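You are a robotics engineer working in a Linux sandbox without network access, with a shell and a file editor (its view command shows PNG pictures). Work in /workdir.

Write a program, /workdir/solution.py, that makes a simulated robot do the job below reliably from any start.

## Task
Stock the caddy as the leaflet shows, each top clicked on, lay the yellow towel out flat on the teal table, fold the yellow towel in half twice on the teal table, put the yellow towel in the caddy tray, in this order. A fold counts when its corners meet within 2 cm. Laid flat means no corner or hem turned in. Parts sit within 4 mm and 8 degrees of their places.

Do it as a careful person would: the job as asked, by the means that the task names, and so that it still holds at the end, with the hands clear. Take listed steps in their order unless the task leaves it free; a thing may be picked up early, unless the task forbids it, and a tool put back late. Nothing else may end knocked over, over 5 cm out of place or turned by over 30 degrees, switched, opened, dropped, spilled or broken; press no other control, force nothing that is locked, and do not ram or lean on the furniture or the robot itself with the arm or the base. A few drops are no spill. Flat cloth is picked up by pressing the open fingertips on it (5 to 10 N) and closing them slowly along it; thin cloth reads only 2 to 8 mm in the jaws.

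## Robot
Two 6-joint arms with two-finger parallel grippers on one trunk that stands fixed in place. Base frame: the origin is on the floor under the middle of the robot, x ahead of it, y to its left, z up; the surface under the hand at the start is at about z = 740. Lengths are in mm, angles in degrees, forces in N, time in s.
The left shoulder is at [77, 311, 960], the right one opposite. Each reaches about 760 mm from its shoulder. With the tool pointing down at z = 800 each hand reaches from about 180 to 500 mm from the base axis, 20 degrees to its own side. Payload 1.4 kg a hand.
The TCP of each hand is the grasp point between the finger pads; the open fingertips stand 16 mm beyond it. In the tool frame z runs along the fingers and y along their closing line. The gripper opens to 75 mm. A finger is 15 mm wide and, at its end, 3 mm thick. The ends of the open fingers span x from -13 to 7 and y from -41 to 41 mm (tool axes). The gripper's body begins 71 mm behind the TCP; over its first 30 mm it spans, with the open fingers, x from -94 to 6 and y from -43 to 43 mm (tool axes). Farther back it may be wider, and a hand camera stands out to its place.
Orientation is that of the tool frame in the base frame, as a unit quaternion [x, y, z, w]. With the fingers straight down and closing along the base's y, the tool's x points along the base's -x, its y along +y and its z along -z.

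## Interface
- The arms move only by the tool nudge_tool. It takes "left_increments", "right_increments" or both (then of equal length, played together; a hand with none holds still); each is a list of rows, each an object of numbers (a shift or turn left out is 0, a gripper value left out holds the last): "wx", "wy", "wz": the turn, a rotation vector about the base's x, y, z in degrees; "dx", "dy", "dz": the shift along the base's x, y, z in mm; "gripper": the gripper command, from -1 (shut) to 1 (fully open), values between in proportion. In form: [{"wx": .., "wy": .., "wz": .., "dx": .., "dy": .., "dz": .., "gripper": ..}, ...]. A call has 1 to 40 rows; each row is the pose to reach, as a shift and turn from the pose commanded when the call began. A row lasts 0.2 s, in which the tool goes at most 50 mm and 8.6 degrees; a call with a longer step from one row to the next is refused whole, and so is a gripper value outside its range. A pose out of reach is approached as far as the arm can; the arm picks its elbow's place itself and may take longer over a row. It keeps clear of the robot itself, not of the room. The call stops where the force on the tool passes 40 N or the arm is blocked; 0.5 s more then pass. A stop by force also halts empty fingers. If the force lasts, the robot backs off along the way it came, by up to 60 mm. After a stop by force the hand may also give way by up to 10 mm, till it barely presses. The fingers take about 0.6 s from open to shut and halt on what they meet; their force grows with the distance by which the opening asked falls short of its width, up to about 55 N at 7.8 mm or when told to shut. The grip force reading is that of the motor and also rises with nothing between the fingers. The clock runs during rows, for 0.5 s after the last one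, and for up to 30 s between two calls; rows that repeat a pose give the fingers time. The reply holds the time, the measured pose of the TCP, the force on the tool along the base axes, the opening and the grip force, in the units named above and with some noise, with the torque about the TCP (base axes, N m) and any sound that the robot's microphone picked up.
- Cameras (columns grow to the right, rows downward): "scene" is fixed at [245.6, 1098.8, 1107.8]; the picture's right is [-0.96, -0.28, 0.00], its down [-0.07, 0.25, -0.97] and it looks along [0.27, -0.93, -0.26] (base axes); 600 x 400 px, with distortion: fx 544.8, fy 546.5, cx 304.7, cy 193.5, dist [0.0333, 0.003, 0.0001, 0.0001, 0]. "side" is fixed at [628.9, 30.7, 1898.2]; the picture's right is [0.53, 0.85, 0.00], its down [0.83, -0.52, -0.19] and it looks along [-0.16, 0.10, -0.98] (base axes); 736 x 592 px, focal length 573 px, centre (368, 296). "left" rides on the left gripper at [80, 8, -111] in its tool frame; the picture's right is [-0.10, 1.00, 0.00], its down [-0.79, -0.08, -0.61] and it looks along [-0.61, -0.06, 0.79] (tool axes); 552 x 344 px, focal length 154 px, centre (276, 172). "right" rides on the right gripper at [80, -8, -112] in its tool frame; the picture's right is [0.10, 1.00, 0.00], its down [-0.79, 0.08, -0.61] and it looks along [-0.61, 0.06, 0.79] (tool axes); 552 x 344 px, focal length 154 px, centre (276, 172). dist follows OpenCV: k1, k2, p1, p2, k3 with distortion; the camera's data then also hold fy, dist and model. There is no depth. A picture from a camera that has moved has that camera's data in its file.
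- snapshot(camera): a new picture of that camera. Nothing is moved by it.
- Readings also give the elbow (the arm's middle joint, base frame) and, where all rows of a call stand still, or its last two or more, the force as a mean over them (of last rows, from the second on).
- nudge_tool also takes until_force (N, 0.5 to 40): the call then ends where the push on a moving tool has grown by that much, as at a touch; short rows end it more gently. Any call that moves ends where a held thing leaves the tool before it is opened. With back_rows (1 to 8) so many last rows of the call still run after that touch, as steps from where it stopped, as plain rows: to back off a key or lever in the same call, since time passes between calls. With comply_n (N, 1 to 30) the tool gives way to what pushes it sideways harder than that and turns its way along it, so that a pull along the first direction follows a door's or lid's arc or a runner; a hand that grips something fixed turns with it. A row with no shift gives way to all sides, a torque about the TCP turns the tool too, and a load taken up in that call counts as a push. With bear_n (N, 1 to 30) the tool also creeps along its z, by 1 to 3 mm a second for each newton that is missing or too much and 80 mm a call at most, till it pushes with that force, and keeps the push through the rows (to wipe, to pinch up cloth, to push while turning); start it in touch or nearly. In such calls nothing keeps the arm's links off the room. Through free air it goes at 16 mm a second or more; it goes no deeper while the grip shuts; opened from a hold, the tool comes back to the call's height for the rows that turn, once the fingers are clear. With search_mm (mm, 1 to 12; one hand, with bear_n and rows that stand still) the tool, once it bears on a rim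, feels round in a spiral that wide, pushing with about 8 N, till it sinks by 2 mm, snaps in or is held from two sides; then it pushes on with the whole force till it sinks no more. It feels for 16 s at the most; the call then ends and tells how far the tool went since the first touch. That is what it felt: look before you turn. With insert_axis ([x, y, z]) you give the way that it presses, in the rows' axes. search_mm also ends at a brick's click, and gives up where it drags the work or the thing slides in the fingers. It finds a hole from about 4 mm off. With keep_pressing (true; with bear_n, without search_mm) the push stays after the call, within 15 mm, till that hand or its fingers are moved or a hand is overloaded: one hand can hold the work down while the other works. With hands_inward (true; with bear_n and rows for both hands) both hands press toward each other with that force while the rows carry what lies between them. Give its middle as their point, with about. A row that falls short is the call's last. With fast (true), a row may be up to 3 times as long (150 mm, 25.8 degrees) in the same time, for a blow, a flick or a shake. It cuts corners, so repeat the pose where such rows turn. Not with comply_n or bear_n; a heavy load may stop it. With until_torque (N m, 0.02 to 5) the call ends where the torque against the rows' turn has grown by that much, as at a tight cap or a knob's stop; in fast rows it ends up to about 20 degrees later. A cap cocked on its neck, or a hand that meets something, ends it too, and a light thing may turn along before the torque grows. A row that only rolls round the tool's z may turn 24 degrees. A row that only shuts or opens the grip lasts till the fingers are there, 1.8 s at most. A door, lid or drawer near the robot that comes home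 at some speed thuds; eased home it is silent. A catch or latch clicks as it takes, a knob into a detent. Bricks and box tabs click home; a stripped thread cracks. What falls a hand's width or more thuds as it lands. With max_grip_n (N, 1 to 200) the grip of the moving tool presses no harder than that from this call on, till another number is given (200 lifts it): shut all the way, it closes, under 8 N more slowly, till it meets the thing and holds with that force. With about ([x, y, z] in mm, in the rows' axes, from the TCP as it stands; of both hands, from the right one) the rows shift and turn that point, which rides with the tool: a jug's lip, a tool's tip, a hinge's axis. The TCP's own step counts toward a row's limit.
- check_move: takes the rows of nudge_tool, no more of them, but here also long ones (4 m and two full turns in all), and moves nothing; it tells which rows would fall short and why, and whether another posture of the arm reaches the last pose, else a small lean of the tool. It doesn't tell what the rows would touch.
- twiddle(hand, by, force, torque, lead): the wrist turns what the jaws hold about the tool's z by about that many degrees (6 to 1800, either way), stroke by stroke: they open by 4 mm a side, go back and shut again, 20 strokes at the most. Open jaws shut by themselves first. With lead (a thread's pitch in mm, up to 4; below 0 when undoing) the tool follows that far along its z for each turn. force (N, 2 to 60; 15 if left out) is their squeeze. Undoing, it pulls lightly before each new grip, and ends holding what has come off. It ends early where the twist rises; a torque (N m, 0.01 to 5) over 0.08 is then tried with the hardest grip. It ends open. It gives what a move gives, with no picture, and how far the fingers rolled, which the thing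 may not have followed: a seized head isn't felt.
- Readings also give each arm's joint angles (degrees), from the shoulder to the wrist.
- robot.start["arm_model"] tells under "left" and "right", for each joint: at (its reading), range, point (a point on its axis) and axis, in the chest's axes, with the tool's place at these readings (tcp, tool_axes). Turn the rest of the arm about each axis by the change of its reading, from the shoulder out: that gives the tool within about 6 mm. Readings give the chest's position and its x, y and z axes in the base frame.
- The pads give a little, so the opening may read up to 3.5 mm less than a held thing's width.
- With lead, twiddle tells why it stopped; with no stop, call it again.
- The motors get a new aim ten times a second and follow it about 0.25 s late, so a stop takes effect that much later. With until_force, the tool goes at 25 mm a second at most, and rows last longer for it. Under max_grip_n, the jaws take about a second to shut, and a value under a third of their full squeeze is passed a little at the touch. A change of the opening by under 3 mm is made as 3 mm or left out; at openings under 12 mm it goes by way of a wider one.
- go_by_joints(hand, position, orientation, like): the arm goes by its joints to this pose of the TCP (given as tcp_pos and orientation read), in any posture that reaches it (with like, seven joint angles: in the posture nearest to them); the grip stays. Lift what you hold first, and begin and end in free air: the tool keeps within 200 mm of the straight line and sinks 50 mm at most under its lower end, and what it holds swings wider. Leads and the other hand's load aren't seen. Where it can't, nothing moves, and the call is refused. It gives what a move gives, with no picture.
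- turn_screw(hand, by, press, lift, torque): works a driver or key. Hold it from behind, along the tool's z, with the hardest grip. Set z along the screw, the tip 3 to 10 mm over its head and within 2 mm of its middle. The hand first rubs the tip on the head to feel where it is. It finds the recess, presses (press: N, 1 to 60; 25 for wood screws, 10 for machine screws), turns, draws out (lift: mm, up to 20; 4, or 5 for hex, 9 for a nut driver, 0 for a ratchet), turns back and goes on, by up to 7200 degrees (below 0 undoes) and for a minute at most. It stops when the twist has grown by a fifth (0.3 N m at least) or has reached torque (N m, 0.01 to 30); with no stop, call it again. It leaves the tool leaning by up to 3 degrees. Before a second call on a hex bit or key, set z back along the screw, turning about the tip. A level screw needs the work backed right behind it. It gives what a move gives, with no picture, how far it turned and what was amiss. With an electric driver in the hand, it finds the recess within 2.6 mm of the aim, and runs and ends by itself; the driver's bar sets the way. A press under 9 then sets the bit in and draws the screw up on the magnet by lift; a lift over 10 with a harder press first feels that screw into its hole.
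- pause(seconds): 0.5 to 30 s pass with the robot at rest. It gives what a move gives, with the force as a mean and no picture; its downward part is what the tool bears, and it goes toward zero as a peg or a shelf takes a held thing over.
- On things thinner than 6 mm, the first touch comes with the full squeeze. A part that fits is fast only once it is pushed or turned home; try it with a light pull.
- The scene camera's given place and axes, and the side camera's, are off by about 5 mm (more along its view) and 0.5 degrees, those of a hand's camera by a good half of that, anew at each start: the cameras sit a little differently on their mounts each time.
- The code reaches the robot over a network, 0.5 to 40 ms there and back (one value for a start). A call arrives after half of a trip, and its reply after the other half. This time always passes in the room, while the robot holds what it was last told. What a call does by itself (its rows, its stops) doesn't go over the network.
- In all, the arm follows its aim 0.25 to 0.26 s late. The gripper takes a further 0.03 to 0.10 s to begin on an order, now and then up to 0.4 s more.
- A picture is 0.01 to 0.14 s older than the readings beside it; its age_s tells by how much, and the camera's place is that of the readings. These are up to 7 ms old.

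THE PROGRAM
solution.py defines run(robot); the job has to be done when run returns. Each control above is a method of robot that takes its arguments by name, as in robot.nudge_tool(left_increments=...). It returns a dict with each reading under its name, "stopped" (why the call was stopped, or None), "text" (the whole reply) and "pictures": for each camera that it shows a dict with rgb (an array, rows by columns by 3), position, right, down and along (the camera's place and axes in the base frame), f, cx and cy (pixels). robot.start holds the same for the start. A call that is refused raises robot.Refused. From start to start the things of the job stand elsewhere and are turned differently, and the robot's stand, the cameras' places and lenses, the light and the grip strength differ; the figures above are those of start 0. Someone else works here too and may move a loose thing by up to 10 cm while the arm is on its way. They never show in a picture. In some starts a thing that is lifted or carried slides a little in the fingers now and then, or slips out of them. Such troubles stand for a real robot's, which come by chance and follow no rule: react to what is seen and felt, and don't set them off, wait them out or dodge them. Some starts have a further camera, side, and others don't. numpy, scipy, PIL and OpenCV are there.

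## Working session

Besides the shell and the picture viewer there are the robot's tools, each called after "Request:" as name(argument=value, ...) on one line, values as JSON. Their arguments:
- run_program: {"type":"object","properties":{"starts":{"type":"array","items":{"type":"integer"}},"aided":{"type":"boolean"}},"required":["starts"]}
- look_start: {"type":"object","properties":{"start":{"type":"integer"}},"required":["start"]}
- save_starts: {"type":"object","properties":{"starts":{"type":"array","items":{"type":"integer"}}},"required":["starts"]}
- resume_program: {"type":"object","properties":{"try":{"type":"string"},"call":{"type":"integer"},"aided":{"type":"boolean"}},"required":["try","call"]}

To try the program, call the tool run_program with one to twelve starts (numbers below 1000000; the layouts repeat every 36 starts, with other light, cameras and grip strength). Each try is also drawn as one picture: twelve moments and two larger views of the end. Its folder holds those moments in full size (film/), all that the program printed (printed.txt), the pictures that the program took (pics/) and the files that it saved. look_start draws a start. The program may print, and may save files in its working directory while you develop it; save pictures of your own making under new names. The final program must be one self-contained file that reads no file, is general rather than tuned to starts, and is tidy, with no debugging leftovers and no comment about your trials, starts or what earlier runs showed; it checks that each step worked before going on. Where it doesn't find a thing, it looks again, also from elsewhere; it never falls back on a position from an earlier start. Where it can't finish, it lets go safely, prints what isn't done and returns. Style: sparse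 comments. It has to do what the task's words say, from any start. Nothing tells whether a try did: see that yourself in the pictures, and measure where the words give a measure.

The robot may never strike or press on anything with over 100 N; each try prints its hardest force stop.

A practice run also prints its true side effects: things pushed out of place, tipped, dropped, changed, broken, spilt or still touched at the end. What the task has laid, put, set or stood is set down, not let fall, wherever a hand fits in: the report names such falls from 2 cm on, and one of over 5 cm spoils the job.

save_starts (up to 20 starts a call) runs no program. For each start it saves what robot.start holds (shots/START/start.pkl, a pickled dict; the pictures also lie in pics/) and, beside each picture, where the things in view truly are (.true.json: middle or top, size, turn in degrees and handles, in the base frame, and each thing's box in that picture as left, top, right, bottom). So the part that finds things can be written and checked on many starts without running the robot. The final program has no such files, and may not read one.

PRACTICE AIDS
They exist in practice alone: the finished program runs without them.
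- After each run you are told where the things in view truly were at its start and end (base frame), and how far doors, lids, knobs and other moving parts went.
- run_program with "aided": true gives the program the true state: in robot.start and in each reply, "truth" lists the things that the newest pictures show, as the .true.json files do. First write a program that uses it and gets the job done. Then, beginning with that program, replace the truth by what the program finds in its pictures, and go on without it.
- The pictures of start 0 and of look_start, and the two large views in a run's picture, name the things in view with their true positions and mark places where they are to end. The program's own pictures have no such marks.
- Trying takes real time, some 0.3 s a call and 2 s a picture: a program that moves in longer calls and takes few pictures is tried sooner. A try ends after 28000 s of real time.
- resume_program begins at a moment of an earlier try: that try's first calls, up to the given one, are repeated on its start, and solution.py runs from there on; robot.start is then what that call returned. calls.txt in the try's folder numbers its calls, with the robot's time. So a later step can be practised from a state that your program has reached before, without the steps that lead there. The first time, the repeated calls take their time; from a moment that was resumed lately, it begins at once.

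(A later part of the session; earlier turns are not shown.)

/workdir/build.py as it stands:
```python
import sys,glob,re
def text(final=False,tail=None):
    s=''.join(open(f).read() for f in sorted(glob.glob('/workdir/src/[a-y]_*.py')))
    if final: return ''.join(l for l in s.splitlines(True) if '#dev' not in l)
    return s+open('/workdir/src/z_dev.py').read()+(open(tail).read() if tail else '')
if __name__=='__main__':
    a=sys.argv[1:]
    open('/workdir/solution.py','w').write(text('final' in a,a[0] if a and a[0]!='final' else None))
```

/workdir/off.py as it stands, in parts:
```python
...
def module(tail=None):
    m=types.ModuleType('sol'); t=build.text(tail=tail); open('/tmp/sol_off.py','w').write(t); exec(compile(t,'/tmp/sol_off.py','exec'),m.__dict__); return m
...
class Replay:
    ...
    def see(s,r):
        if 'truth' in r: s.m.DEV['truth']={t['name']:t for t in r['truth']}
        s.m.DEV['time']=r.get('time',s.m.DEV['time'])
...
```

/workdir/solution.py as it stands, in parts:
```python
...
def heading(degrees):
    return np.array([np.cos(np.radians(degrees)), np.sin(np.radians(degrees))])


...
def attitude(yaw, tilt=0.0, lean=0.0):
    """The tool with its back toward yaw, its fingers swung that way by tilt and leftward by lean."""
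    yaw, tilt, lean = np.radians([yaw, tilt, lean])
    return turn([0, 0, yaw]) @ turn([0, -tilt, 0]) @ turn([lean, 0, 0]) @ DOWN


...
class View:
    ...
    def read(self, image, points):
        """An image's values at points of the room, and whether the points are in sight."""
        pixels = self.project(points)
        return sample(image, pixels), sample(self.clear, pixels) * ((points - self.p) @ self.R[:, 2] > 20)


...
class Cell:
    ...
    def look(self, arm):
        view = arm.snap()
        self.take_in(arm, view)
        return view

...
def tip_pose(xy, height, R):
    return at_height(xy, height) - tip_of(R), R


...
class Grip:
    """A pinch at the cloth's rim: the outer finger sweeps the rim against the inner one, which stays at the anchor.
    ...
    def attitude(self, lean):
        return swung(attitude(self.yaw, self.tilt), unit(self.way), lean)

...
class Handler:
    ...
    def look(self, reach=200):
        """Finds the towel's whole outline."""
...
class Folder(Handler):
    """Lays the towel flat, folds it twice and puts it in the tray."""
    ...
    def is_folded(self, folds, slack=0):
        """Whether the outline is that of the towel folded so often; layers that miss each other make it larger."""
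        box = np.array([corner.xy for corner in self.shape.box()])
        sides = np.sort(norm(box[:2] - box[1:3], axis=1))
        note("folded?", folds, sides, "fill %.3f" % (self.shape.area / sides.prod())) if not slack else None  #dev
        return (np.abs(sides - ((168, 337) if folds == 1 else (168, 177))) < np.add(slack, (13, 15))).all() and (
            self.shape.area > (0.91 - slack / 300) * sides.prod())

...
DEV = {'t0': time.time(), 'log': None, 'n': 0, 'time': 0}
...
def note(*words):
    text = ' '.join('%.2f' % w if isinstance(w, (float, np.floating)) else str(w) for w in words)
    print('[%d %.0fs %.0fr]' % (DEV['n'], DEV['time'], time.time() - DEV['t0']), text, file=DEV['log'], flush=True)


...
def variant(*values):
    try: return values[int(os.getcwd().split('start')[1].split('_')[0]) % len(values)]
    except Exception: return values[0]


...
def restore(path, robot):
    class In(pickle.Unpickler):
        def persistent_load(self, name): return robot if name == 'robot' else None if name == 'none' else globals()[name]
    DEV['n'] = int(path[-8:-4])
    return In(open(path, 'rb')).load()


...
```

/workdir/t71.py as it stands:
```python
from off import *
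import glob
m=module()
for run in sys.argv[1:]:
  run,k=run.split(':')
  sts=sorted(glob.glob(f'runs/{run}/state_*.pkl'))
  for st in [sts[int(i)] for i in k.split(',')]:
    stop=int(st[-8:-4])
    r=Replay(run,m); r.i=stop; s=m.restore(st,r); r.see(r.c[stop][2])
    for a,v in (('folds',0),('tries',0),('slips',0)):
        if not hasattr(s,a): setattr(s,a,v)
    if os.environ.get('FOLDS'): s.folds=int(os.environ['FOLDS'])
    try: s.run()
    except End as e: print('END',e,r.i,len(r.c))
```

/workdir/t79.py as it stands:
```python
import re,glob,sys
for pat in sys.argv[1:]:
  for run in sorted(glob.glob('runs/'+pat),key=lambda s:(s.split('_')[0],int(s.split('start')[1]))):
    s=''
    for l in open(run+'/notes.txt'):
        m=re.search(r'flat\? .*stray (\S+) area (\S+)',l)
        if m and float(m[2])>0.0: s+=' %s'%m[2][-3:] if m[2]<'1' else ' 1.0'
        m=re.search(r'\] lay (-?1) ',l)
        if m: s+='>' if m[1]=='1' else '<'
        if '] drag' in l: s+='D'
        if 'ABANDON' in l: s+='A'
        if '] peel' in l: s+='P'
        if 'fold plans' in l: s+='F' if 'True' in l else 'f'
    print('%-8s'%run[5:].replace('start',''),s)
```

```bash
cd /workdir; cat > tail_regrip.py <<'E'


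_pose, _stow, _stowed, _on = Grip.pose, Folder.stow, Folder.is_stowed, Folder.on_caddy


def pose(self, height=0.0, opening=None):
    more = DEV.get('more', 0) * (self.pile > 10)
    opening = self.opening if opening is None else opening
    lean = np.degrees(np.arcsin((self.pile + more) / max(opening, 19 + 1.6 * more)))
    across, rise = heading(lean)
    height += self.level + (opening / 2 + 3) * rise
    return tip_pose(self.anchor - opening / 2 * across * self.way, height, self.attitude(lean))


def stow(self):
    for k in range(3 * (not DEV.get('cycled'))):
        DEV['more'] = 3 * ((variant(0, 1) + k) % 2)
        note('MORE', DEV['more'])
        self.FOUR_LAYERS = 99
        _stow(self)
        self.look(160)
        if not self.is_folded(2): break
    DEV['cycled'] = True
    DEV['more'] = 3 * ((variant(0, 1) + 1) % 2)
    note('MORE', DEV['more'])
    self.FOUR_LAYERS = 9.8
    return self.is_folded(2) and _stow(self)


def on_caddy(self):
    places, area = _on(self)
    note('cond', np.linalg.cond(np.cov(places.T)))
    return places, area * (3 if variant(1, 0, 0) else 1)


def stowed(self):
    if not _stowed(self):
        note('TAKEN OUT'); self.look(200)
    return True


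Grip.pose, Folder.stow, Folder.is_stowed, Folder.on_caddy = pose, stow, stowed, on_caddy
E
python3 build.py tail_regrip.py; python3 -c "
import ast;ast.parse(open('solution.py').read())"
cat > t80.py <<'E'
from off import *
import glob
m=module('tail_regrip.py')
for run in sys.argv[1:]:
  run,k=run.split(':')
  sts=sorted(glob.glob(f'runs/{run}/state_*.pkl'))
  for st in [sts[int(i)] for i in k.split(',')]:
    stop=int(st[-8:-4])
    r=Replay(run,m); r.i=stop; s=m.restore(st,r); r.see(r.c[stop][2])
    try: s.run()
    except End as e: print('END',e,r.i,len(r.c))
E
python3 t80.py 037_start256:-2 | cut -c1-200; python3 t71.py 037_start256:-2 037_start268:-1 | cut -c1-200
```

```text
[305 465s 1r] shape (317 -150 11) (316 -154 19) (319 -154 24) (316 -159 3) open 0.26 top 34.00 area 0.27 SPREAD 9.06
[305 465s 1r] flat? [176.4 166.8 167.4 173. ] stray 3.64 area 0.27 [92.4 91.8 97.6 97.4]
[305 465s 1r] folded? 1 [175.  177.3] fill 0.962
[305 465s 1r] folded? 2 [175.  177.3] fill 0.962
[305 465s 1r] MORE 0
[309 476s 1r] agrees [0. 0.]
[309 476s 1r] take left yaw 5 tilt 10 al 1.00 bite 55 [ 343.9 -142. ] moved [ 0.4 -3.3] angle 177 true 2 at [-25.7  -8.4  24. ]
[311 483s 1r] shut [(8.6, array([ 1.5, -0.6,  5.7]), np.float64(2.4))]
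[313 484s 1r] taken [('left', 8.6, array([ 350., -199.,   12.]))] (336 -179 11) (325 -180 17) (325 -174 48) (328 -179 5)
END diverged at 316: snapshot vs snapshot 316 327
[305 465s 1r] shape (317 -150 11) (316 -154 19) (319 -154 24) (316 -159 3) open 0.26 top 34.00 area 0.27 SPREAD 9.06
[305 465s 1r] flat? [176.4 166.8 167.4 173. ] stray 3.64 area 0.27 [92.4 91.8 97.6 97.4]
[305 465s 1r] folded? 1 [175.  177.3] fill 0.962
[305 465s 1r] folded? 2 [175.  177.3] fill 0.962
[309 476s 1r] agrees [0. 0.]
[309 476s 1r] take left yaw 5 tilt 10 al 1.00 bite 55 [ 343.9 -142. ] moved [ 0.4 -3.3] angle 177 true 2 at [-25.7  -8.4  24. ]
[311 483s 1r] shut [(8.6, array([ 1.5, -0.6,  5.7]), np.float64(2.4))]
[313 484s 1r] taken [('left', 8.6, array([ 350., -199.,   12.]))] (336 -179 11) (325 -180 17) (325 -174 48) (328 -179 5)
END diverged at 316: snapshot vs snapshot 316 327
[311 483s 2r] shape (578 -300 6) (328 -279 6) (353 47 3) (565 26 12) open 0.83 top 22.00 area 0.84 SPREAD 413.56
[311 483s 2r] flat? [295.1 323.4 276.1 333.2] stray 12.15 area 0.84 [93.8 94.8 83.6 94.9]
[311 483s 2r] pair 3.60 [352.   50.3] [ 327.5 -282. ] 4.89
[314 488s 2r] agrees [0. 0.]
[314 488s 2r] agrees [0. 0.]
[314 488s 2r] take left yaw 7 tilt 0 al 0.87 bite 29.00 [352.   50.3] moved [ 0.2 -0.5] angle 93 true 2 at [ 1.  -3.2  3. ]
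[314 488s 2r] take right yaw -30 tilt 0 al 0.97 bite 29.00 [ 327.5 -282. ] moved [ 1.3 -0.9] angle 93 true 1 at [-0.6  3.5  6. ]
[316 495s 2r] shut [(4.0, array([-1.8,  4.4,  2.1]), np.float64(8.6)), (3.5, array([-3. , -4. ,  2.6]), np.float64(10.9))]
[319 497s 2r] taken [('left', 3.3, array([359.,  24.,   8.])), ('right', 3.5, array([ 343., -262.,   10.]))] (577 -300 6) (342 -260 17) (352 25 6) (562 26 12)
[322 504s 3r] stretch 324.75 314.68 [ 1.9 -1.5  1.1] [1. 2. 0.]
[325 504s 3r] taut [('left', 2.0, array([310.,  23., 367.])), ('right', 3.3, array([ 307., -292.,  367.]))] (355 -324 88) (308 -292 376) (310 21 365) (343 -1 60)
[325 504s 3r] lay -1 655.00 282.00
[326 507s 3r] stopped: stopped in row 8 (left hand): the held thing left the tool; the commanded pose is now the measured one
[326 507s 3r] ABANDON [('left', 0.0), ('right', 3.3)]
END end 328 328
```

Request:
run_program(starts=[292,315,316,290,303,310,321,301,304,306,308,300], aided=true)

```text
start 292: the program ran to its end; ended at 676 s after 413 calls; force stops 0; side effects: none; picture: runs/038_start292/film.png
truly, at the start (base frame, mm): wax tin middle [393.0, -69.0, 760.0], turned 145.0 degrees; wax applicator middle [433.0, 62.0, 759.0], turned 13.0 degrees; polish bottle middle [515.0, 84.0, 789.0], turned -35.0 degrees; wax tin lid middle [542.0, -6.0, 746.0], turned -95.0 degrees; polish cap middle [662.0, -65.0, 750.0], turned 154.0 degrees; applicator grip middle [641.0, 38.0, 754.0], turned -167.0 degrees; yellow towel middle [506.0, -260.0, 758.0], its own corners [[504.0, -254.0, 743.0], [470.0, -413.0, 743.0], [637.0, -328.0, 743.0], [534.0, -105.0, 743.0]], 39% lying open; teal table top [641.0, 0.0, 740.0], turned -90.0 degrees; caddy tray top [470.0, 340.0, 748.0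], turned -90.0 degrees; waxing caddy middle [470.0, 305.0, 755.0], turned -90.0 degrees
truly, at the end (base frame, mm): wax tin middle [399.0, 193.0, 768.0], turned 146.0 degrees; wax applicator middle [471.0, 194.0, 767.0], turned 46.0 degrees; polish bottle middle [542.0, 194.0, 797.0], turned -114.0 degrees; wax tin lid middle [399.0, 193.0, 784.0], turned -119.0 degrees; polish cap middle [542.0, 194.0, 842.0], turned -151.0 degrees; applicator grip middle [471.0, 194.0, 790.0], turned -158.0 degrees; yellow towel middle [456.0, 330.0, 765.0], its own corners [[404.0, 430.0, 757.0], [391.0, 416.0, 767.0], [394.0, 415.0, 751.0], [394.0, 422.0, 757.0]], 23% lying open; teal table top [641.0, 0.0, 740.0], turned -90.0 degrees; caddy tray top [470.0, 341.0, 748.0], turned -90.0 degrees; waxing caddy middle [470.0, 306.0, 755.0], turned -90.0 degrees

start 315: the program ran to its end; ended at 733 s after 407 calls; force stops 0; side effects: none; picture: runs/038_start315/film.png
truly, at the start (base frame, mm): wax tin middle [556.0, 148.0, 760.0], turned -15.0 degrees; wax applicator middle [419.0, -24.0, 759.0], turned -153.0 degrees; polish bottle middle [722.0, 80.0, 789.0], turned -124.0 degrees; wax tin lid middle [589.0, 34.0, 746.0], turned -99.0 degrees; polish cap middle [365.0, 111.0, 750.0], turned 121.0 degrees; applicator grip middle [450.0, 59.0, 754.0], turned -23.0 degrees; yellow towel middle [555.0, -204.0, 761.0], its own corners [[564.0, -210.0, 743.0], [430.0, -293.0, 753.0], [583.0, -288.0, 780.0], [653.0, -107.0, 743.0]], 31% lying open; teal table top [641.0, 50.0, 740.0], turned -90.0 degrees; caddy tray top [470.0, 390.0, 748.0], turned -90.0 degrees; waxing caddy middle [470.0, 355.0, 755.0], turned -90.0 degrees
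truly, at the end (base frame, mm): wax tin middle [398.0, 243.0, 768.0], turned -22.0 degrees; wax applicator middle [470.0, 243.0, 767.0], turned -119.0 degrees; polish bottle middle [541.0, 242.0, 797.0], turned -126.0 degrees; wax tin lid middle [398.0, 243.0, 784.0], turned -22.0 degrees; polish cap middle [541.0, 242.0, 842.0], turned 164.0 degrees; applicator grip middle [470.0, 243.0, 790.0], turned 1.0 degrees; yellow towel middle [432.0, 32.0, 761.0], its own corners [[368.0, 75.0, 743.0], [423.0, 137.0, 745.0], [393.0, 113.0, 743.0], [394.0, 88.0, 742.0]], 21% lying open; teal table top [641.0, 50.0, 740.0], turned -90.0 degrees; caddy tray top [470.0, 390.0, 748.0], turned -90.0 degrees; waxing caddy middle [470.0, 355.0, 755.0], turned -90.0 degrees

start 316: the program ran to its end; ended at 720 s after 430 calls; force stops 0; side effects: none; picture: runs/038_start316/film.png
truly, at the start (base frame, mm): wax tin middle [520.0, 41.0, 760.0], turned -135.0 degrees; wax applicator middle [696.0, 160.0, 759.0], turned 65.0 degrees; polish bottle middle [519.0, 116.0, 789.0], turned -3.0 degrees; wax tin lid middle [645.0, 68.0, 746.0], turned 35.0 degrees; polish cap middle [353.0, 130.0, 750.0], turned -150.0 degrees; applicator grip middle [417.0, 77.0, 754.0], turned -79.0 degrees; yellow towel middle [548.0, -212.0, 762.0], its own corners [[556.0, -207.0, 743.0], [444.0, -322.0, 751.0], [592.0, -291.0, 788.0], [632.0, -101.0, 743.0]], 30% lying open; teal table top [641.0, 50.0, 740.0], turned -90.0 degrees; caddy tray top [470.0, 390.0, 748.0], turned -90.0 degrees; waxing caddy middle [470.0, 355.0, 755.0], turned -90.0 degrees
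truly, at the end (base frame, mm): wax tin middle [398.0, 242.0, 768.0], turned -145.0 degrees; wax applicator middle [469.0, 242.0, 767.0], turned 48.0 degrees; polish bottle middle [541.0, 242.0, 797.0], turned 12.0 degrees; wax tin lid middle [398.0, 242.0, 784.0], turned 47.0 degrees; polish cap middle [541.0, 242.0, 842.0], turned -126.0 degrees; applicator grip middle [469.0, 242.0, 790.0], turned -55.0 degrees; yellow towel middle [487.0, -78.0, 743.0], its own corners [[650.0, 85.0, 746.0], [648.0, -241.0, 751.0], [322.0, -240.0, 746.0], [323.0, 86.0, 752.0]], 100% lying open; teal table top [641.0, 50.0, 740.0], turned -90.0 degrees; caddy tray top [470.0, 390.0, 748.0], turned -90.0 degrees; waxing caddy middle [470.0, 355.0, 755.0], turned -90.0 degrees
Not done: lay the towel flat, fold it twice and put it in the tray (the towel would not come out right).

start 290: the program ran to its end; ended at 668 s after 381 calls; force stops 2, the hardest at 40 N; side effects: none; picture: runs/038_start290/film.png
truly, at the start (base frame, mm): wax tin middle [636.0, -157.0, 760.0], turned -37.0 degrees; wax applicator middle [383.0, -190.0, 759.0], turned 64.0 degrees; polish bottle middle [556.0, 4.0, 789.0], turned -73.0 degrees; wax tin lid middle [475.0, -114.0, 746.0], turned 28.0 degrees; polish cap middle [345.0, -83.0, 750.0], turned -77.0 degrees; applicator grip middle [573.0, -86.0, 754.0], turned -3.0 degrees; yellow towel middle [451.0, -425.0, 761.0], its own corners [[450.0, -418.0, 742.0], [383.0, -529.0, 764.0], [519.0, -501.0, 770.0], [494.0, -282.0, 743.0]], 34% lying open; teal table top [541.0, -150.0, 740.0], turned -90.0 degrees; caddy tray top [370.0, 190.0, 748.0], turned -90.0 degrees; waxing caddy middle [370.0, 155.0, 755.0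], turned -90.0 degrees; leaflet middle [681.0, 277.0, 873.0], turned -72.0 degrees
truly, at the end (base frame, mm): wax tin middle [297.0, 43.0, 768.0], turned 43.0 degrees; wax applicator middle [371.0, 43.0, 767.0], turned 80.0 degrees; polish bottle middle [443.0, 42.0, 797.0], turned -76.0 degrees; wax tin lid middle [297.0, 43.0, 784.0], turned -50.0 degrees; polish cap middle [443.0, 42.0, 842.0], turned -58.0 degrees; applicator grip middle [371.0, 43.0, 790.0], turned 68.0 degrees; yellow towel middle [360.0, 180.0, 766.0], its own corners [[289.0, 258.0, 751.0], [280.0, 255.0, 771.0], [294.0, 269.0, 758.0], [290.0, 260.0, 756.0]], 22% lying open; teal table top [541.0, -150.0, 740.0], turned -90.0 degrees; caddy tray top [370.0, 190.0, 748.0], turned -90.0 degrees; waxing caddy middle [370.0, 155.0, 755.0], turned -90.0 degrees

start 303: the program ran to its end; ended at 234 s after 161 calls; force stops 0; side effects: none; picture: runs/038_start303/film.png
truly, at the start (base frame, mm): wax tin middle [472.0, -56.0, 760.0], turned 91.0 degrees; wax applicator middle [279.0, -165.0, 759.0], turned 37.0 degrees; polish bottle middle [356.0, -88.0, 789.0], turned 84.0 degrees; wax tin lid middle [443.0, -169.0, 746.0], turned 59.0 degrees; polish cap middle [534.0, -95.0, 750.0], turned 118.0 degrees; applicator grip middle [206.0, -72.0, 754.0], turned 10.0 degrees; yellow towel middle [350.0, -427.0, 763.0], its own corners [[351.0, -413.0, 743.0], [307.0, -553.0, 746.0], [431.0, -504.0, 765.0], [407.0, -286.0, 743.0]], 32% lying open; teal table top [491.0, -150.0, 740.0], turned -90.0 degrees; caddy tray top [320.0, 190.0, 748.0], turned -90.0 degrees; waxing caddy middle [320.0, 155.0, 755.0], turned -90.0 degrees; leaflet middle [624.0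, 262.0, 873.0], turned -92.0 degrees
truly, at the end (base frame, mm): wax tin middle [472.0, -56.0, 760.0], turned 91.0 degrees; wax applicator middle [320.0, 43.0, 767.0], turned 71.0 degrees; polish bottle middle [392.0, 43.0, 797.0], turned 99.0 degrees; wax tin lid middle [443.0, -169.0, 746.0], turned 59.0 degrees; polish cap middle [392.0, 43.0, 842.0], turned 176.0 degrees; applicator grip middle [181.0, -6.0, 754.0], turned 10.0 degrees; yellow towel middle [350.0, -427.0, 763.0], its own corners [[351.0, -413.0, 743.0], [307.0, -553.0, 746.0], [431.0, -504.0, 765.0], [407.0, -286.0, 743.0]], 32% lying open; teal table top [491.0, -150.0, 740.0], turned -90.0 degrees; caddy tray top [320.0, 190.0, 748.0], turned -90.0 degrees; waxing caddy middle [320.0, 155.0, 755.0], turned -90.0 degrees; leaflet middle [624.0, 262.0, 873.0], turned -92.0 degrees
Not done: stock the caddy; lay the towel flat, fold it twice and put it in the tray (the grip is not in its place).

start 310: the program ran to its end; ended at 886 s after 490 calls; force stops 0; side effects: none; picture: runs/038_start310/film.png
truly, at the start (base frame, mm): wax tin middle [407.0, -58.0, 760.0], turned 60.0 degrees; wax applicator middle [583.0, -83.0, 759.0], turned -60.0 degrees; polish bottle middle [314.0, -51.0, 789.0], turned -20.0 degrees; wax tin lid middle [593.0, -193.0, 746.0], turned -128.0 degrees; polish cap middle [310.0, -177.0, 750.0], turned -24.0 degrees; applicator grip middle [337.0, -277.0, 754.0], turned -151.0 degrees; yellow towel middle [380.0, -392.0, 763.0], its own corners [[392.0, -392.0, 743.0], [316.0, -500.0, 750.0], [433.0, -476.0, 764.0], [470.0, -283.0, 743.0]], 28% lying open; teal table top [591.0, -150.0, 740.0], turned -90.0 degrees; caddy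 tray top [420.0, 190.0, 748.0], turned -90.0 degrees; waxing caddy middle [420.0, 155.0, 755.0], turned -90.0 degrees
truly, at the end (base frame, mm): wax tin middle [349.0, 43.0, 768.0], turned 63.0 degrees; wax applicator middle [420.0, 43.0, 767.0], turned -6.0 degrees; polish bottle middle [492.0, 42.0, 797.0], turned 3.0 degrees; wax tin lid middle [349.0, 43.0, 784.0], turned -157.0 degrees; polish cap middle [492.0, 42.0, 842.0], turned 7.0 degrees; applicator grip middle [420.0, 43.0, 790.0], turned -76.0 degrees; yellow towel middle [375.0, -178.0, 745.0], its own corners [[560.0, -281.0, 752.0], [258.0, -380.0, 745.0], [370.0, -89.0, 743.0], [462.0, 7.0, 772.0]], 79% lying open; teal table top [591.0, -150.0, 740.0], turned -90.0 degrees; caddy tray top [420.0, 190.0, 748.0], turned -90.0 degrees; waxing caddy middle [420.0, 155.0, 755.0], turned -90.0 degrees
Not done: lay the towel flat, fold it twice and put it in the tray (the towel would not come out right).

start 321: the program ran to its end; ended at 1049 s after 578 calls; force stops 2, the hardest at 40 N; side effects: none; picture: runs/038_start321/film.png
truly, at the start (base frame, mm): wax tin middle [313.0, -196.0, 760.0], turned -124.0 degrees; wax applicator middle [382.0, 8.0, 759.0], turned 13.0 degrees; polish bottle middle [637.0, -39.0, 789.0], turned 74.0 degrees; wax tin lid middle [530.0, -22.0, 746.0], turned 145.0 degrees; polish cap middle [412.0, -78.0, 750.0], turned 92.0 degrees; applicator grip middle [581.0, -192.0, 754.0], turned 132.0 degrees; yellow towel middle [387.0, -390.0, 764.0], its own corners [[395.0, -380.0, 743.0], [287.0, -489.0, 743.0], [416.0, -470.0, 776.0], [474.0, -279.0, 743.0]], 28% lying open; teal table top [591.0, -100.0, 740.0], turned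 -90.0 degrees; caddy tray top [420.0, 240.0, 748.0], turned -90.0 degrees; waxing caddy middle [420.0, 205.0, 755.0], turned -90.0 degrees
truly, at the end (base frame, mm): wax tin middle [348.0, 92.0, 768.0], turned -96.0 degrees; wax applicator middle [420.0, 92.0, 767.0], turned 28.0 degrees; polish bottle middle [492.0, 93.0, 797.0], turned 123.0 degrees; wax tin lid middle [348.0, 92.0, 784.0], turned 100.0 degrees; polish cap middle [492.0, 93.0, 842.0], turned 113.0 degrees; applicator grip middle [420.0, 92.0, 790.0], turned -162.0 degrees; yellow towel middle [383.0, -28.0, 760.0], its own corners [[327.0, 38.0, 743.0], [320.0, 36.0, 745.0], [322.0, 29.0, 743.0], [330.0, 54.0, 747.0]], 21% lying open; teal table top [591.0, -100.0, 740.0], turned -90.0 degrees; caddy tray top [420.0, 240.0, 748.0], turned -90.0 degrees; waxing caddy middle [420.0, 205.0, 755.0], turned -90.0 degrees

start 301: the program ran to its end; ended at 576 s after 355 calls; force stops 1, the hardest at 40 N; side effects: none; picture: runs/038_start301/film.png
truly, at the start (base frame, mm): wax tin middle [335.0, -140.0, 760.0], turned -82.0 degrees; wax applicator middle [399.0, -56.0, 759.0], turned 151.0 degrees; polish bottle middle [533.0, 64.0, 789.0], turned 152.0 degrees; wax tin lid middle [230.0, -164.0, 746.0], turned -88.0 degrees; polish cap middle [348.0, 12.0, 750.0], turned -69.0 degrees; applicator grip middle [198.0, 9.0, 754.0], turned 105.0 degrees; yellow towel middle [349.0, -399.0, 760.0], its own corners [[350.0, -399.0, 742.0], [284.0, -537.0, 743.0], [421.0, -486.0, 743.0], [407.0, -257.0, 743.0]], 35% lying open; teal table top [491.0, -100.0, 740.0], turned -90.0 degrees; caddy tray top [320.0, 240.0, 748.0], turned -90.0 degrees; waxing caddy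 middle [320.0, 205.0, 755.0], turned -90.0 degrees
truly, at the end (base frame, mm): wax tin middle [249.0, 93.0, 768.0], turned -102.0 degrees; wax applicator middle [320.0, 93.0, 767.0], turned 172.0 degrees; polish bottle middle [392.0, 93.0, 797.0], turned 146.0 degrees; wax tin lid middle [249.0, 93.0, 784.0], turned -123.0 degrees; polish cap middle [392.0, 93.0, 842.0], turned -56.0 degrees; applicator grip middle [320.0, 93.0, 790.0], turned 101.0 degrees; yellow towel middle [305.0, 230.0, 765.0], its own corners [[249.0, 328.0, 755.0], [242.0, 318.0, 767.0], [241.0, 311.0, 751.0], [243.0, 321.0, 755.0]], 23% lying open; teal table top [491.0, -100.0, 740.0], turned -90.0 degrees; caddy tray top [320.0, 240.0, 748.0], turned -90.0 degrees; waxing caddy middle [320.0, 205.0, 755.0], turned -90.0 degrees; leaflet middle [606.0, 338.0, 873.0], turned -83.0 degrees

start 304: the program ran to its end; ended at 888 s after 502 calls; force stops 1, the hardest at 40 N; side effects: none; picture: runs/038_start304/film.png
truly, at the start (base frame, mm): wax tin middle [250.0, -3.0, 760.0], turned -15.0 degrees; wax applicator middle [536.0, 22.0, 759.0], turned 10.0 degrees; polish bottle middle [507.0, -91.0, 789.0], turned -9.0 degrees; wax tin lid middle [386.0, -23.0, 746.0], turned -75.0 degrees; polish cap middle [291.0, -226.0, 750.0], turned 19.0 degrees; applicator grip middle [233.0, -165.0, 754.0], turned 144.0 degrees; yellow towel middle [318.0, -357.0, 762.0], its own corners [[331.0, -357.0, 743.0], [188.0, -435.0, 747.0], [326.0, -441.0, 777.0], [425.0, -268.0, 743.0]], 31% lying open; teal table top [491.0, -50.0, 740.0], turned -90.0 degrees; caddy tray top [320.0, 290.0, 748.0], turned -90.0 degrees; waxing caddy middle [320.0, 255.0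, 755.0], turned -90.0 degrees; leaflet middle [604.0, 335.0, 873.0], turned -95.0 degrees
truly, at the end (base frame, mm): wax tin middle [248.0, 143.0, 768.0], turned -27.0 degrees; wax applicator middle [320.0, 143.0, 767.0], turned -11.0 degrees; polish bottle middle [392.0, 142.0, 797.0], turned 41.0 degrees; wax tin lid middle [248.0, 143.0, 784.0], turned -116.0 degrees; polish cap middle [392.0, 142.0, 842.0], turned 58.0 degrees; applicator grip middle [320.0, 143.0, 790.0], turned 168.0 degrees; yellow towel middle [305.0, 276.0, 767.0], its own corners [[242.0, 370.0, 765.0], [234.0, 355.0, 775.0], [240.0, 351.0, 756.0], [233.0, 360.0, 760.0]], 23% lying open; teal table top [491.0, -50.0, 740.0], turned -90.0 degrees; caddy tray top [320.0, 290.0, 748.0], turned -90.0 degrees; waxing caddy middle [320.0, 255.0, 755.0], turned -90.0 degrees; leaflet middle [604.0, 335.0, 873.0], turned -95.0 degrees

start 306: the program ran to its end; ended at 825 s after 472 calls; force stops 1, the hardest at 40 N; side effects: none; picture: runs/038_start306/film.png
truly, at the start (base frame, mm): wax tin middle [435.0, 205.0, 760.0], turned -82.0 degrees; wax applicator middle [298.0, 147.0, 759.0], turned 13.0 degrees; polish bottle middle [538.0, 116.0, 789.0], turned 142.0 degrees; wax tin lid middle [652.0, 163.0, 746.0], turned 30.0 degrees; polish cap middle [451.0, 68.0, 750.0], turned -2.0 degrees; applicator grip middle [426.0, 126.0, 754.0], turned 81.0 degrees; yellow towel middle [474.0, -172.0, 759.0], its own corners [[467.0, -170.0, 742.0], [414.0, -322.0, 743.0], [565.0, -241.0, 748.0], [512.0, -24.0, 743.0]], 39% lying open; teal table top [591.0, 100.0, 740.0], turned -90.0 degrees; caddy tray top [420.0, 440.0, 748.0], turned -90.0 degrees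; waxing caddy middle [420.0, 405.0, 755.0], turned -90.0 degrees
truly, at the end (base frame, mm): wax tin middle [347.0, 292.0, 768.0], turned -99.0 degrees; wax applicator middle [420.0, 293.0, 767.0], turned 44.0 degrees; polish bottle middle [491.0, 292.0, 797.0], turned 163.0 degrees; wax tin lid middle [347.0, 292.0, 784.0], turned 102.0 degrees; polish cap middle [491.0, 292.0, 842.0], turned 29.0 degrees; applicator grip middle [420.0, 293.0, 790.0], turned 106.0 degrees; yellow towel middle [379.0, 60.0, 761.0], its own corners [[359.0, 147.0, 743.0], [353.0, 147.0, 744.0], [321.0, 128.0, 744.0], [353.0, 167.0, 762.0]], 22% lying open; teal table top [591.0, 100.0, 740.0], turned -90.0 degrees; caddy tray top [420.0, 440.0, 748.0], turned -90.0 degrees; waxing caddy middle [420.0, 405.0, 755.0], turned -90.0 degrees

start 308: the program ran to its end; ended at 538 s after 334 calls; force stops 2, the hardest at 40 N; side effects: none; picture: runs/038_start308/film.png
truly, at the start (base frame, mm): wax tin middle [328.0, 26.0, 760.0], turned 177.0 degrees; wax applicator middle [302.0, 205.0, 759.0], turned 66.0 degrees; polish bottle middle [553.0, 176.0, 789.0], turned 121.0 degrees; wax tin lid middle [537.0, 57.0, 746.0], turned 73.0 degrees; polish cap middle [436.0, 199.0, 750.0], turned -67.0 degrees; applicator grip middle [382.0, 94.0, 754.0], turned -108.0 degrees; yellow towel middle [371.0, -170.0, 762.0], its own corners [[376.0, -167.0, 743.0], [265.0, -285.0, 747.0], [395.0, -251.0, 784.0], [464.0, -53.0, 743.0]], 31% lying open; teal table top [491.0, 100.0, 740.0], turned -90.0 degrees; caddy tray top [320.0, 440.0, 748.0], turned -90.0 degrees; waxing caddy middle [320.0, 405.0, 755.0], turned -90.0 degrees; leaflet middle [610.0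, 482.0, 873.0], turned -100.0 degrees
truly, at the end (base frame, mm): wax tin middle [249.0, 292.0, 768.0], turned 146.0 degrees; wax applicator middle [321.0, 292.0, 767.0], turned 83.0 degrees; polish bottle middle [391.0, 292.0, 797.0], turned 134.0 degrees; wax tin lid middle [249.0, 292.0, 784.0], turned 8.0 degrees; polish cap middle [391.0, 292.0, 842.0], turned -52.0 degrees; applicator grip middle [321.0, 292.0, 790.0], turned -139.0 degrees; yellow towel middle [303.0, 429.0, 766.0], its own corners [[231.0, 513.0, 762.0], [234.0, 512.0, 772.0], [239.0, 493.0, 751.0], [231.0, 512.0, 755.0]], 22% lying open; teal table top [491.0, 100.0, 740.0], turned -90.0 degrees; caddy tray top [320.0, 440.0, 748.0], turned -90.0 degrees; waxing caddy middle [320.0, 405.0, 755.0], turned -90.0 degrees; leaflet middle [610.0, 482.0, 873.0], turned -100.0 degrees

start 300: the program ran to its end; ended at 629 s after 351 calls; force stops 0; side effects: none; picture: runs/038_start300/film.png
truly, at the start (base frame, mm): wax tin middle [594.0, 8.0, 760.0], turned -84.0 degrees; wax applicator middle [352.0, -172.0, 759.0], turned -154.0 degrees; polish bottle middle [493.0, -17.0, 789.0], turned 85.0 degrees; wax tin lid middle [580.0, -131.0, 746.0], turned 56.0 degrees; polish cap middle [282.0, -22.0, 750.0], turned -132.0 degrees; applicator grip middle [260.0, -243.0, 754.0], turned -145.0 degrees; yellow towel middle [386.0, -383.0, 762.0], its own corners [[391.0, -399.0, 743.0], [282.0, -458.0, 751.0], [387.0, -489.0, 755.0], [499.0, -285.0, 743.0]], 31% lying open; teal table top [541.0, -100.0, 740.0], turned -90.0 degrees; caddy tray top [370.0, 240.0, 748.0], turned -90.0 degrees; waxing caddy middle [370.0, 205.0, 755.0], turned -90.0 degrees
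truly, at the end (base frame, mm): wax tin middle [297.0, 92.0, 768.0], turned -59.0 degrees; wax applicator middle [370.0, 92.0, 767.0], turned -130.0 degrees; polish bottle middle [442.0, 93.0, 797.0], turned 93.0 degrees; wax tin lid middle [297.0, 92.0, 784.0], turned 90.0 degrees; polish cap middle [442.0, 93.0, 842.0], turned -105.0 degrees; applicator grip middle [370.0, 92.0, 790.0], turned -109.0 degrees; yellow towel middle [375.0, -32.0, 761.0], its own corners [[321.0, 39.0, 744.0], [374.0, 54.0, 743.0], [359.0, 35.0, 743.0], [345.0, 36.0, 743.0]], 21% lying open; teal table top [541.0, -100.0, 740.0], turned -90.0 degrees; caddy tray top [370.0, 240.0, 748.0], turned -90.0 degrees; waxing caddy middle [370.0, 205.0, 755.0], turned -90.0 degrees; leaflet middle [674.0, 308.0, 873.0], turned -82.0 degrees
```

```bash
cd /workdir; python3 t77.py '038*'; python3 fs.py '038*'; python3 t79.py '038*'; grep -H "stopped:" runs/038_*/notes.txt | cut -c1-200; grep -H "MORE" runs/038_*/notes.txt | awk '{printf "%s:%s ", substr($1,15,3), $NF}'
```

```text
038_290  t10 b55 x316 y-hem  -6 -10  -4 -14 z 3  9 19 24 w 10.8 [ 1.5 -0.4  5.2] F 5.5 10.8 z 6 10 42 45
038_290  t10 b55 x309 y-hem  -6  -8  -3 -16 z 3  8 13 20 w 24.8 [-0.6 20.1 10.9] F 0.8 10.8 z 6 14 20 45
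038_290  t 5 b55 x308 y-hem -12 -14  -5 -20 z 3  8 13 20 w 12.7 [ 0.3 -1.8  3.6] F 4.9 12.7 z 7 15 14 48
038_290  t 5 b55 x306 y-hem -14 -15  -6 -23 z 3  8 13 19 w 18.9 [-1.9 19.2 12.9] F 0.5 12.2 z 7 15 17 49 11.1 10.5 S 19
038_292  t10 b55 x363 y-hem  -6 -10   1 -13 z 3 15 19 24 w 10.5 [ 2.9 -0.1  7.2] F 4.0 10.5 z 6 17 22 46
038_292  t10 b55 x357 y-hem  -9 -11   0 -15 z 3 11 14 20 w 12.2 [ 4.1 -1.4  5.7] F 4.2 12.2 z 8 15 14 45
038_292  t16 b55 x354 y-hem -13 -12  -1 -16 z 3 10 13 20 w 11.8 [ 2.3 -3.1  4.2] F 4.2 11.8 z 8 14 14 44
038_292  t10 b55 x351 y-hem -17 -14  -3 -18 z 3 10 13 20 w 11.8 [ 2.9  1.5  5.6] F 4.0 11.8 z 9 15 16 46 10.6 10.1 S 19
038_300  t10 b55 x340 y-hem  -2  -6  -7 -26 z 3 10 20 22 w 10.3 [ 2.8 -0.4  4.9] F 4.9 10.3 z 5 12 37 35
038_300  t10 b55 x332 y-hem  -3  -4  -5 -22 z 3 11 21 24 w 11.4 [ 4.4  0.2  4.6] F 4.6 11.0 z 8 11 39 38
038_300  t16 b55 x332 y-hem  -4  -4  -4 -20 z 3 11 22 25 w 10.6 [ 2.1 -3.4  5.5] F 5.4 10.6 z 9 15 30 42
038_300  t16 b55 x327 y-hem  -6  -5  -4 -20 z 3 13 22 27 w 10.6 [ 2.0 -2.2  5.4] F 4.4 10.6 z 8 18 26 44 10.6 10.3 S 20 w 14.4 [10.2  8.9 19.4] F27.0 14.1 z11 22 28 35
038_301  t10 b55 x349 y-hem -10 -11  -5 -13 z 3 14 19 24 w 10.6 [ 4.0 -0.8  7.0] F 5.2 10.6 z 6 17 26 50
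038_301  t10 b55 x346 y-hem -13 -11  -4 -14 z 3 11 15 22 w 11.8 [ 2.2 -1.0  4.4] F 4.8 11.8 z 9 17 20 49
038_301  t10 b55 x344 y-hem -17 -14  -6 -16 z 3  9 15 21 w 14.8 [ 1.2 16.3 11.9] F 1.5 12.0 z 6 15 16 47
038_301  t16 b55 x341 y-hem -19 -15  -7 -18 z 3  9 14 21 w 11.8 [-0.6 -1.5  4.0] F 5.3 11.8 z 6 13 19 44 10.9 10.4 S 18
038_304  t10 b55 x353 y-hem -15 -18  -2 -19 z 6 15 17 23 w 10.8 [ 2.6 -1.1  6.5] F 4.7 10.8 z 5 13 27 44
038_304  t10 b55 x356 y-hem -16 -13  -1 -18 z 3 10 11 20 w 11.0 [ 3.0 -1.5  5.9] F 4.5 11.0 z 8 18 18 46
038_304  t16 b55 x353 y-hem -21 -15  -3 -21 z 3  9 11 20 w 11.5 [ 1.4 -2.7  4.5] F 4.5 11.5 z 4 14 15 41
038_304  t10 b55 x351 y-hem -23 -17  -5 -22 z 3  9 11 19 w 29.0 [ 0.6 21.0 12.1] F 0.5  9.2 z13 16 18 45
038_304  t16 b55 x348 y-hem -25 -18  -5 -21 z 3  8 10 18 w 10.3 [ 2.6 -3.3  6.0] F 4.4 10.3 z15 13 12 41  9.9  9.9 S 19
038_306  t10 b55 x353 y-hem  -2 -11  -3 -16 z 4 16 18 25 w 17.4 [ 4.1 11.4 14.0] F 0.0 10.9 z 6 20 27 50
038_306  t10 b55 x346 y-hem  -4  -7  -4 -16 z 3 12 16 25 w 11.4 [ 4.6 -1.3  6.1] F 5.4 11.2 z 9 14 20 51
038_306  t10 b55 x342 y-hem  -6  -8  -5 -17 z 3 11 15 24 w 11.2 [ 2.3  0.9  7.5] F 3.1 11.2 z12 15 23 54
038_306  t10 b55 x337 y-hem  -7  -9  -4 -19 z 3 10 15 26 w 11.7 [ 2.5 -2.5  6.1] F 4.2 11.7 z10 14 20 51 10.7 10.4 S 21 w  9.9 [ 9.9 20.7 18.5] F18.6  9.6 z11 18 21 44
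038_308  t10 b55 x364 y-hem  -5  -4  -7 -10 z 3 13 17 23 w 10.8 [ 4.1 -1.6  4.4] F 5.4 10.7 z 8 13 26 48
038_308  t10 b55 x361 y-hem -10  -4  -8 -10 z 3 10 15 21 w 30.7 [-3.2 19.4 12.2] F 1.9 10.3 z 5 11 25 48
038_308  t16 b55 x362 y-hem -14  -6 -10 -11 z 3  9 14 20 w 10.9 [ 0.8  0.0  3.8] F 4.2 10.8 z 6  8 19 47
038_308  t16 b55 x361 y-hem -16 -10 -12 -13 z 3  8 14 20 w 24.1 [-2.6 16.5 13.6] F 1.8  9.8 z 3 11 20 43  8.9  8.8 S 21
038_310  t10 b55 x335 y-hem  -2  -5  -3 -13 z 4  9 17 26 w 10.4 [ 1.3  0.0  4.3] F 4.3 10.4 z 9  2 22 49
038_310  t10 b55 x329 y-hem  -6  -6  -5 -15 z 3  4 14 24 w 10.4 [ 1.0 -0.9  4.7] F 5.1 10.4 z 8  7 18 48
038_310  t10 b55 x327 y-hem -10  -9  -8 -18 z 3  4 13 23 w 10.4 [ 0.4 -1.9  5.1] F 4.6 10.4 z 9 11 22 49
038_310  t10 b55 x317 y-hem -11 -11  -9 -21 z 3  5 14 22 w  9.0 [ 2.2 -5.0  7.7] F 4.3  8.8 z12 17 29 51
038_310  t16 b55 x314 y-hem -14 -14 -10 -22 z 3  3 15 24 w  9.6 [ 0.2 -2.6  6.2] F 4.0  9.6 z12 18 29 48
038_315  t10 b55 x351 y-hem  -7 -10   0 -10 z 5 14 21 28 w 11.2 [ 5.9 -0.3  5.5] F 4.3 11.2 z 5 11 47 50
038_315  t10 b55 x351 y-hem  -9  -8   2 -10 z 3 11 16 25 w 10.8 [ 5.3 -0.1  4.9] F 4.3 10.8 z 5 14 31 50
038_315  t10 b55 x346 y-hem -13 -11   0 -13 z 3 10 15 27 w 11.2 [ 3.4 -0.8  5.5] F 5.2 11.2 z 6 13 28 51
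038_315  t16 b55 x339 y-hem -13 -11   0 -13 z 3 10 15 27 w 11.2 [ 3.2  0.5  3.9] F 5.2 11.2 z 7 13 25 50 10.5 10.1 S 17 w 11.5 [ 8.2 14.5 18.4] F16.3 11.2 z11 19 23 36
038_316  t16 b55 x364 y-hem  -5  -6   0 -11 z 5 16 19 27 w 10.8 [ 6.5 -1.7  8.0] F 4.2 10.8 z 7 18 30 55
038_316  t22 b55 x361 y-hem   3   6   8  -3 z 3 11 17 25 w 12.9 [ 6.4 -3.7 10.6] F 5.3 12.7 z 6  5  4 37
038_321  t10 b55 x343 y-hem  -9 -10  -3 -13 z 7 12 18 26 w 12.4 [ 4.9 13.7 12.9] F 0.8  8.4 z13 14 24 47
038_321  t10 b55 x346 y-hem -14 -13  -2 -12 z 5 11 18 28 w 10.8 [ 3.5 -0.3  4.9] F 5.1 10.8 z 7 11 45 47
038_321  t10 b55 x345 y-hem -13 -12  -3 -14 z 3  9 14 27 w 14.3 [ 3.9 16.0 13.3] F 1.1 11.1 z 5 11 18 47
038_321  t16 b55 x340 y-hem -13 -13  -4 -15 z 3  9 12 26 w 11.6 [ 2.8 -2.2  5.1] F 2.7 11.6 z 7 16 17 46 10.5 10.0 S 14 w 12.4 [ 6.2 10.7 20.8] F23.4 12.2 z11 14 19 36
038_290       half L   2  -4 R   1   2 | aside L   1  -3 R   3  -1 | qu    3  -4,   3   2,   0  -8 z24 S 10 | qu    0  -2,   0   3,  -7 -10 z20 S 14 | qu    1  -2,   2   7,  -6  -8 z20 S 17 | qu    2  -1,   2   8,  -4  -9 z19 S 18 | end    1   2,   5  11,  -9  -3 z31 S 19 |
038_292       half L  -3  -5 R  -2   1 | aside L  -4  -5 R  -1   0 | qu   -4  -4,   4   8,  -2  -7 z24 S 16 | qu   -5  -2,   2   9,  -4  -6 z20 S 16 | qu   -4   1,   4  12,  -3  -3 z20 S 16 | qu   -3   3,   3  14,  -2  -1 z20 S 15 | end    0   7,  10  15,  -3   1 z27 S 19 |
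038_300       half L   1  -4 R   3   5 | aside L   1  -5 R   5   1 | qu    0  -4,   7  -5,   5 -24 z22 S 24 | qu   -2  -1,   7  -2,   3 -19 z24 S 19 | qu   -1   0,   8   0,   5 -16 z25 S 17 | qu   -1   1,   8   2,   3 -14 z27 S 16 | end   -2   2,   9   0,  -9 -10 z37 S 20 | qu   24  -3,  38  -4,  53  15 z3 S 55 |
038_301       half L  -1  -2 R  -5  10 | aside L   0  -2 R  -4   5 | qu    0  -1,   4   5,   4  -3 z24 S  8 | qu   -2   2,   0   9,   0  -1 z22 S 10 | qu   -1   3,   0  11,  -1   1 z21 S 11 | qu    1   4,   1  12,   1   1 z21 S 12 | end    2  10,   8  17,   1   7 z27 S 18 |
038_303      
038_304       half L   0  -3 R   1   3 | aside L   0  -3 R   2   1 | qu   -1  -3,   6  13,   2  -4 z23 S 17 | qu   -4   3,   2  15,  -1  -2 z20 S 17 | qu   -5   6,   1  18,  -3   0 z20 S 18 | qu   -4   6,   1  18,  -2   1 z19 S 18 | qu   -5   7,  -1  20,  -4   4 z18 S 20 | end   -7   9,   2  19,  -6   4 z35 S 19 |
038_306       half L -15  -3 R -14   9 | aside L -12  -1 R  -5   1 | qu  -89-258,-173  19, -66   0 z3 S289 | qu  112  14,-119  27, -46 156 z5 S231 | aside L-189-244 R 166-279 | aside L   1-327 R   3-322 |
    half L  -4 -12 R   7   0 | aside L  -3 -11 R   8  -2 | qu   -5  -9,   1  -1,  -9 -14 z25 S 16 | qu   -6  -3,  -1   0, -10 -12 z25 S 15 | qu   -5  -2,  -2   1, -11 -11 z24 S 15 | qu   -3  -2,  -1   3,  -8 -12 z26 S 16 | end   -9   2,  -5   6, -20  -8 z32 S 21 | qu   32  19,  38  19,  32  39 z22 S 50 |
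038_308       half L -12  -1 R -11  11 | aside L -11   0 R -13  10 | qu  -11   1,  -9  -2,  -5  -5 z23 S 11 | qu  -10   6, -10   2,  -5   0 z21 S 11 | qu  -11   8, -11   4,  -5   3 z20 S 13 | qu  -12   6, -12   4,  -7   3 z20 S 13 | end   -8  19,  -8  20,  -5  19 z32 S 21 |
038_310       half L -18  -2 R  11   9 | aside L -15  -4 R   9  10 | qu  -16  -3,   0  -1, -12 -11 z26 S 16 | qu  -16   0,  -3   1, -15  -9 z24 S 17 | qu  -17   1,  -5   2, -16  -8 z23 S 17 | qu  -18   0,  -5   2, -15 -10 z22 S 18 | qu  -15   0,  -5   4, -12  -8 z24 S 15 | qu  -14  -2,  -4   4, -10 -11 z24 S 16 | qu  -14  -2,  -4   4, -10 -11 z24 S 16 | aside L  81 111 R -66 181 | aside L-148 247 R 128 282 | aside L-133 284 R  80 290 |
038_315       half L   5  -5 R  -2   4 | aside L   4  -5 R  -2   1 | qu    4  -3,   3   8,   2  -3 z28 S 11 | qu    2   1,   1  12,   0  -1 z25 S 13 | qu    1   2,  -1  13,  -1   0 z27 S 13 | qu    2   2,   0  14,   0   0 z27 S 14 | end    4   7,   4  17,  -2   3 z35 S 17 | qu   26  13,  25  38,  55  62 z5 S 82 |
038_316       half L   5   0 R   8   3 | aside L   5  -4 R   5   3 | qu    4  -1,  12   6,   1  -6 z27 S 16 | qu   -1   3,   6   5,  -7  -7 z25 S 17 | qu    2  23,   3  29, -12  32 z38 S 34 | qu    2  23,   3  29, -12  32 z38 S 34 | qu    6  38,  59-193,  87-215 z6 S265 | qu  -11  52,-147-188, -98-285 z3 S348 | aside L-327 -22 R-297 -37 |
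038_321       half L   8   3 R   2  13 | aside L   9   3 R   1  12 | qu   93-243,  55  42, 138  11 z3 S287 | aside L-200-223 R 174-270 | aside L  -6-327 R  -7-319 |
    half L  -1  -1 R   2   7 | aside L  -1  -2 R  -2   4 | qu   -1  -1,   3   6,   1  -4 z26 S 10 | qu    1   1,  -1  12,  -2   2 z28 S 12 | qu    1   1,   2  10,  -1  -1 z27 S 11 | qu    1   0,   2   9,  -1  -2 z26 S 11 | end    3   5,   6  13,  -2   1 z33 S 14 | qu   -2   7,   5   9,   8  25 z7 S 26 |
half 13 median [-1. -3.  1.  5.] std [8. 3. 7. 4.]
aside 21 median [-3. -4.  2.  1.] std [ 94. 149.  91. 161.]
qu 49 median [-2.  0.  1.  6. -3. -4.] std [ 6.  6.  5.  7.  6. 10.]
end 9 median [ 0.  7.  5. 15. -5.  1.] std [5. 5. 6. 6. 6. 8.]
038_290   .34D .64> .97< 1.0F .51 .50 .26
038_292   .38< .49> .99F .51 .51 .26
038_300   .29D .67> .98F .51 .50 .27
038_301   .35< .51> .98F .51 .50 .26
038_303  
038_304   .30D .76< .77> .91< .91> .91> .76< 1.0F .51 .51 .27 .27
038_306   .38< .51> 1.0F .52> .52P .33>A .31< .61> 1.0F .52 .51 .26
038_308   .31< .50> 1.0F .51 .52 .26
038_310   .28> .95< 1.0F .52 .51 .27 .26 .26 .26P .44< .69D .83<
038_315   .30D .55D .54>A .43< .73> 1.0F .51 .51 .25
038_316   .31D .63D .62> .99< 1.0F .51 .50 .27 .24P .31< .35> .94<
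038_321   .29< .53> 1.0F .52 .52P .32< .59> 1.0F .51 .51 .27
runs/038_start290/notes.txt:[341 584s 1549r] stopped: stopped in row 18 (left hand): the force on the tool passed its limit at 40 N (the readings are from after the stop); the commanded pose is now th
runs/038_start290/notes.txt:[366 639s 1677r] stopped: stopped in row 19 (left hand): the force on the tool passed its limit at 40 N (the readings are from after the stop); the commanded pose is now th
runs/038_start292/notes.txt:[33 53s 126r] stopped: stopped in row 6 (left hand): the held thing left the tool; the commanded pose is now the measured one
runs/038_start301/notes.txt:[328 521s 1538r] stopped: stopped in row 20 (left hand): the force on the tool passed its limit at 40 N (the readings are from after the stop); the commanded pose is now th
runs/038_start303/notes.txt:[110 167s 391r] stopped: None
runs/038_start303/notes.txt:[115 173s 402r] stopped: None
runs/038_start303/notes.txt:[120 179s 412r] stopped: None
runs/038_start303/notes.txt:[125 185s 425r] stopped: None
runs/038_start303/notes.txt:[130 192s 436r] stopped: None
runs/038_start303/notes.txt:[135 198s 449r] stopped: None
runs/038_start303/notes.txt:[140 204s 460r] stopped: None
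runs/038_start303/notes.txt:[145 211s 472r] stopped: None
runs/038_start303/notes.txt:[150 217s 483r] stopped: None
runs/038_start303/notes.txt:[155 224s 495r] stopped: None
runs/038_start303/notes.txt:[160 230s 506r] stopped: None
runs/038_start304/notes.txt:[472 828s 2404r] stopped: stopped in row 18 (left hand): the force on the tool passed its limit at 40 N (the readings are from after the stop); the commanded pose is now th
runs/038_start306/notes.txt:[406 660s 2118r] stopped: stopped in row 19 (left hand): the force on the tool passed its limit at 40 N (the readings are from after the stop); the commanded pose is now th
runs/038_start308/notes.txt:[295 457s 1384r] stopped: stopped in row 17 (left hand): the force on the tool passed its limit at 40 N (the readings are from after the stop); the commanded pose is now th
runs/038_start308/notes.txt:[319 505s 1503r] stopped: stopped in row 17 (left hand): the force on the tool passed its limit at 40 N (the readings are from after the stop); the commanded pose is now th
runs/038_start315/notes.txt:[218 338s 843r] stopped: stopped in row 12 (right hand): the held thing left the tool; the commanded pose is now the measured one
runs/038_start321/notes.txt:[505 880s 2384r] stopped: stopped in row 20 (left hand): the force on the tool passed its limit at 40 N (the readings are from after the stop); the commanded pose is now th
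runs/038_start321/notes.txt:[529 939s 2561r] stopped: stopped in row 21 (left hand): the force on the tool passed its limit at 40 N (the readings are from after the stop); the commanded pose is now th
290:0 290:3 290:0 290:3 292:0 292:3 292:0 292:3 300:0 300:3 300:0 300:3 301:3 301:0 301:3 301:0 304:0 304:3 304:0 304:3 304:3 306:0 306:3 306:0 306:3 308:0 308:3 308:0 308:3 310:0 310:3 310:0 310:3 310:3 310:3 315:3 315:0 315:3 315:0 316:0 316:3 316:3 321:3 321:0 321:3 321:0 
```

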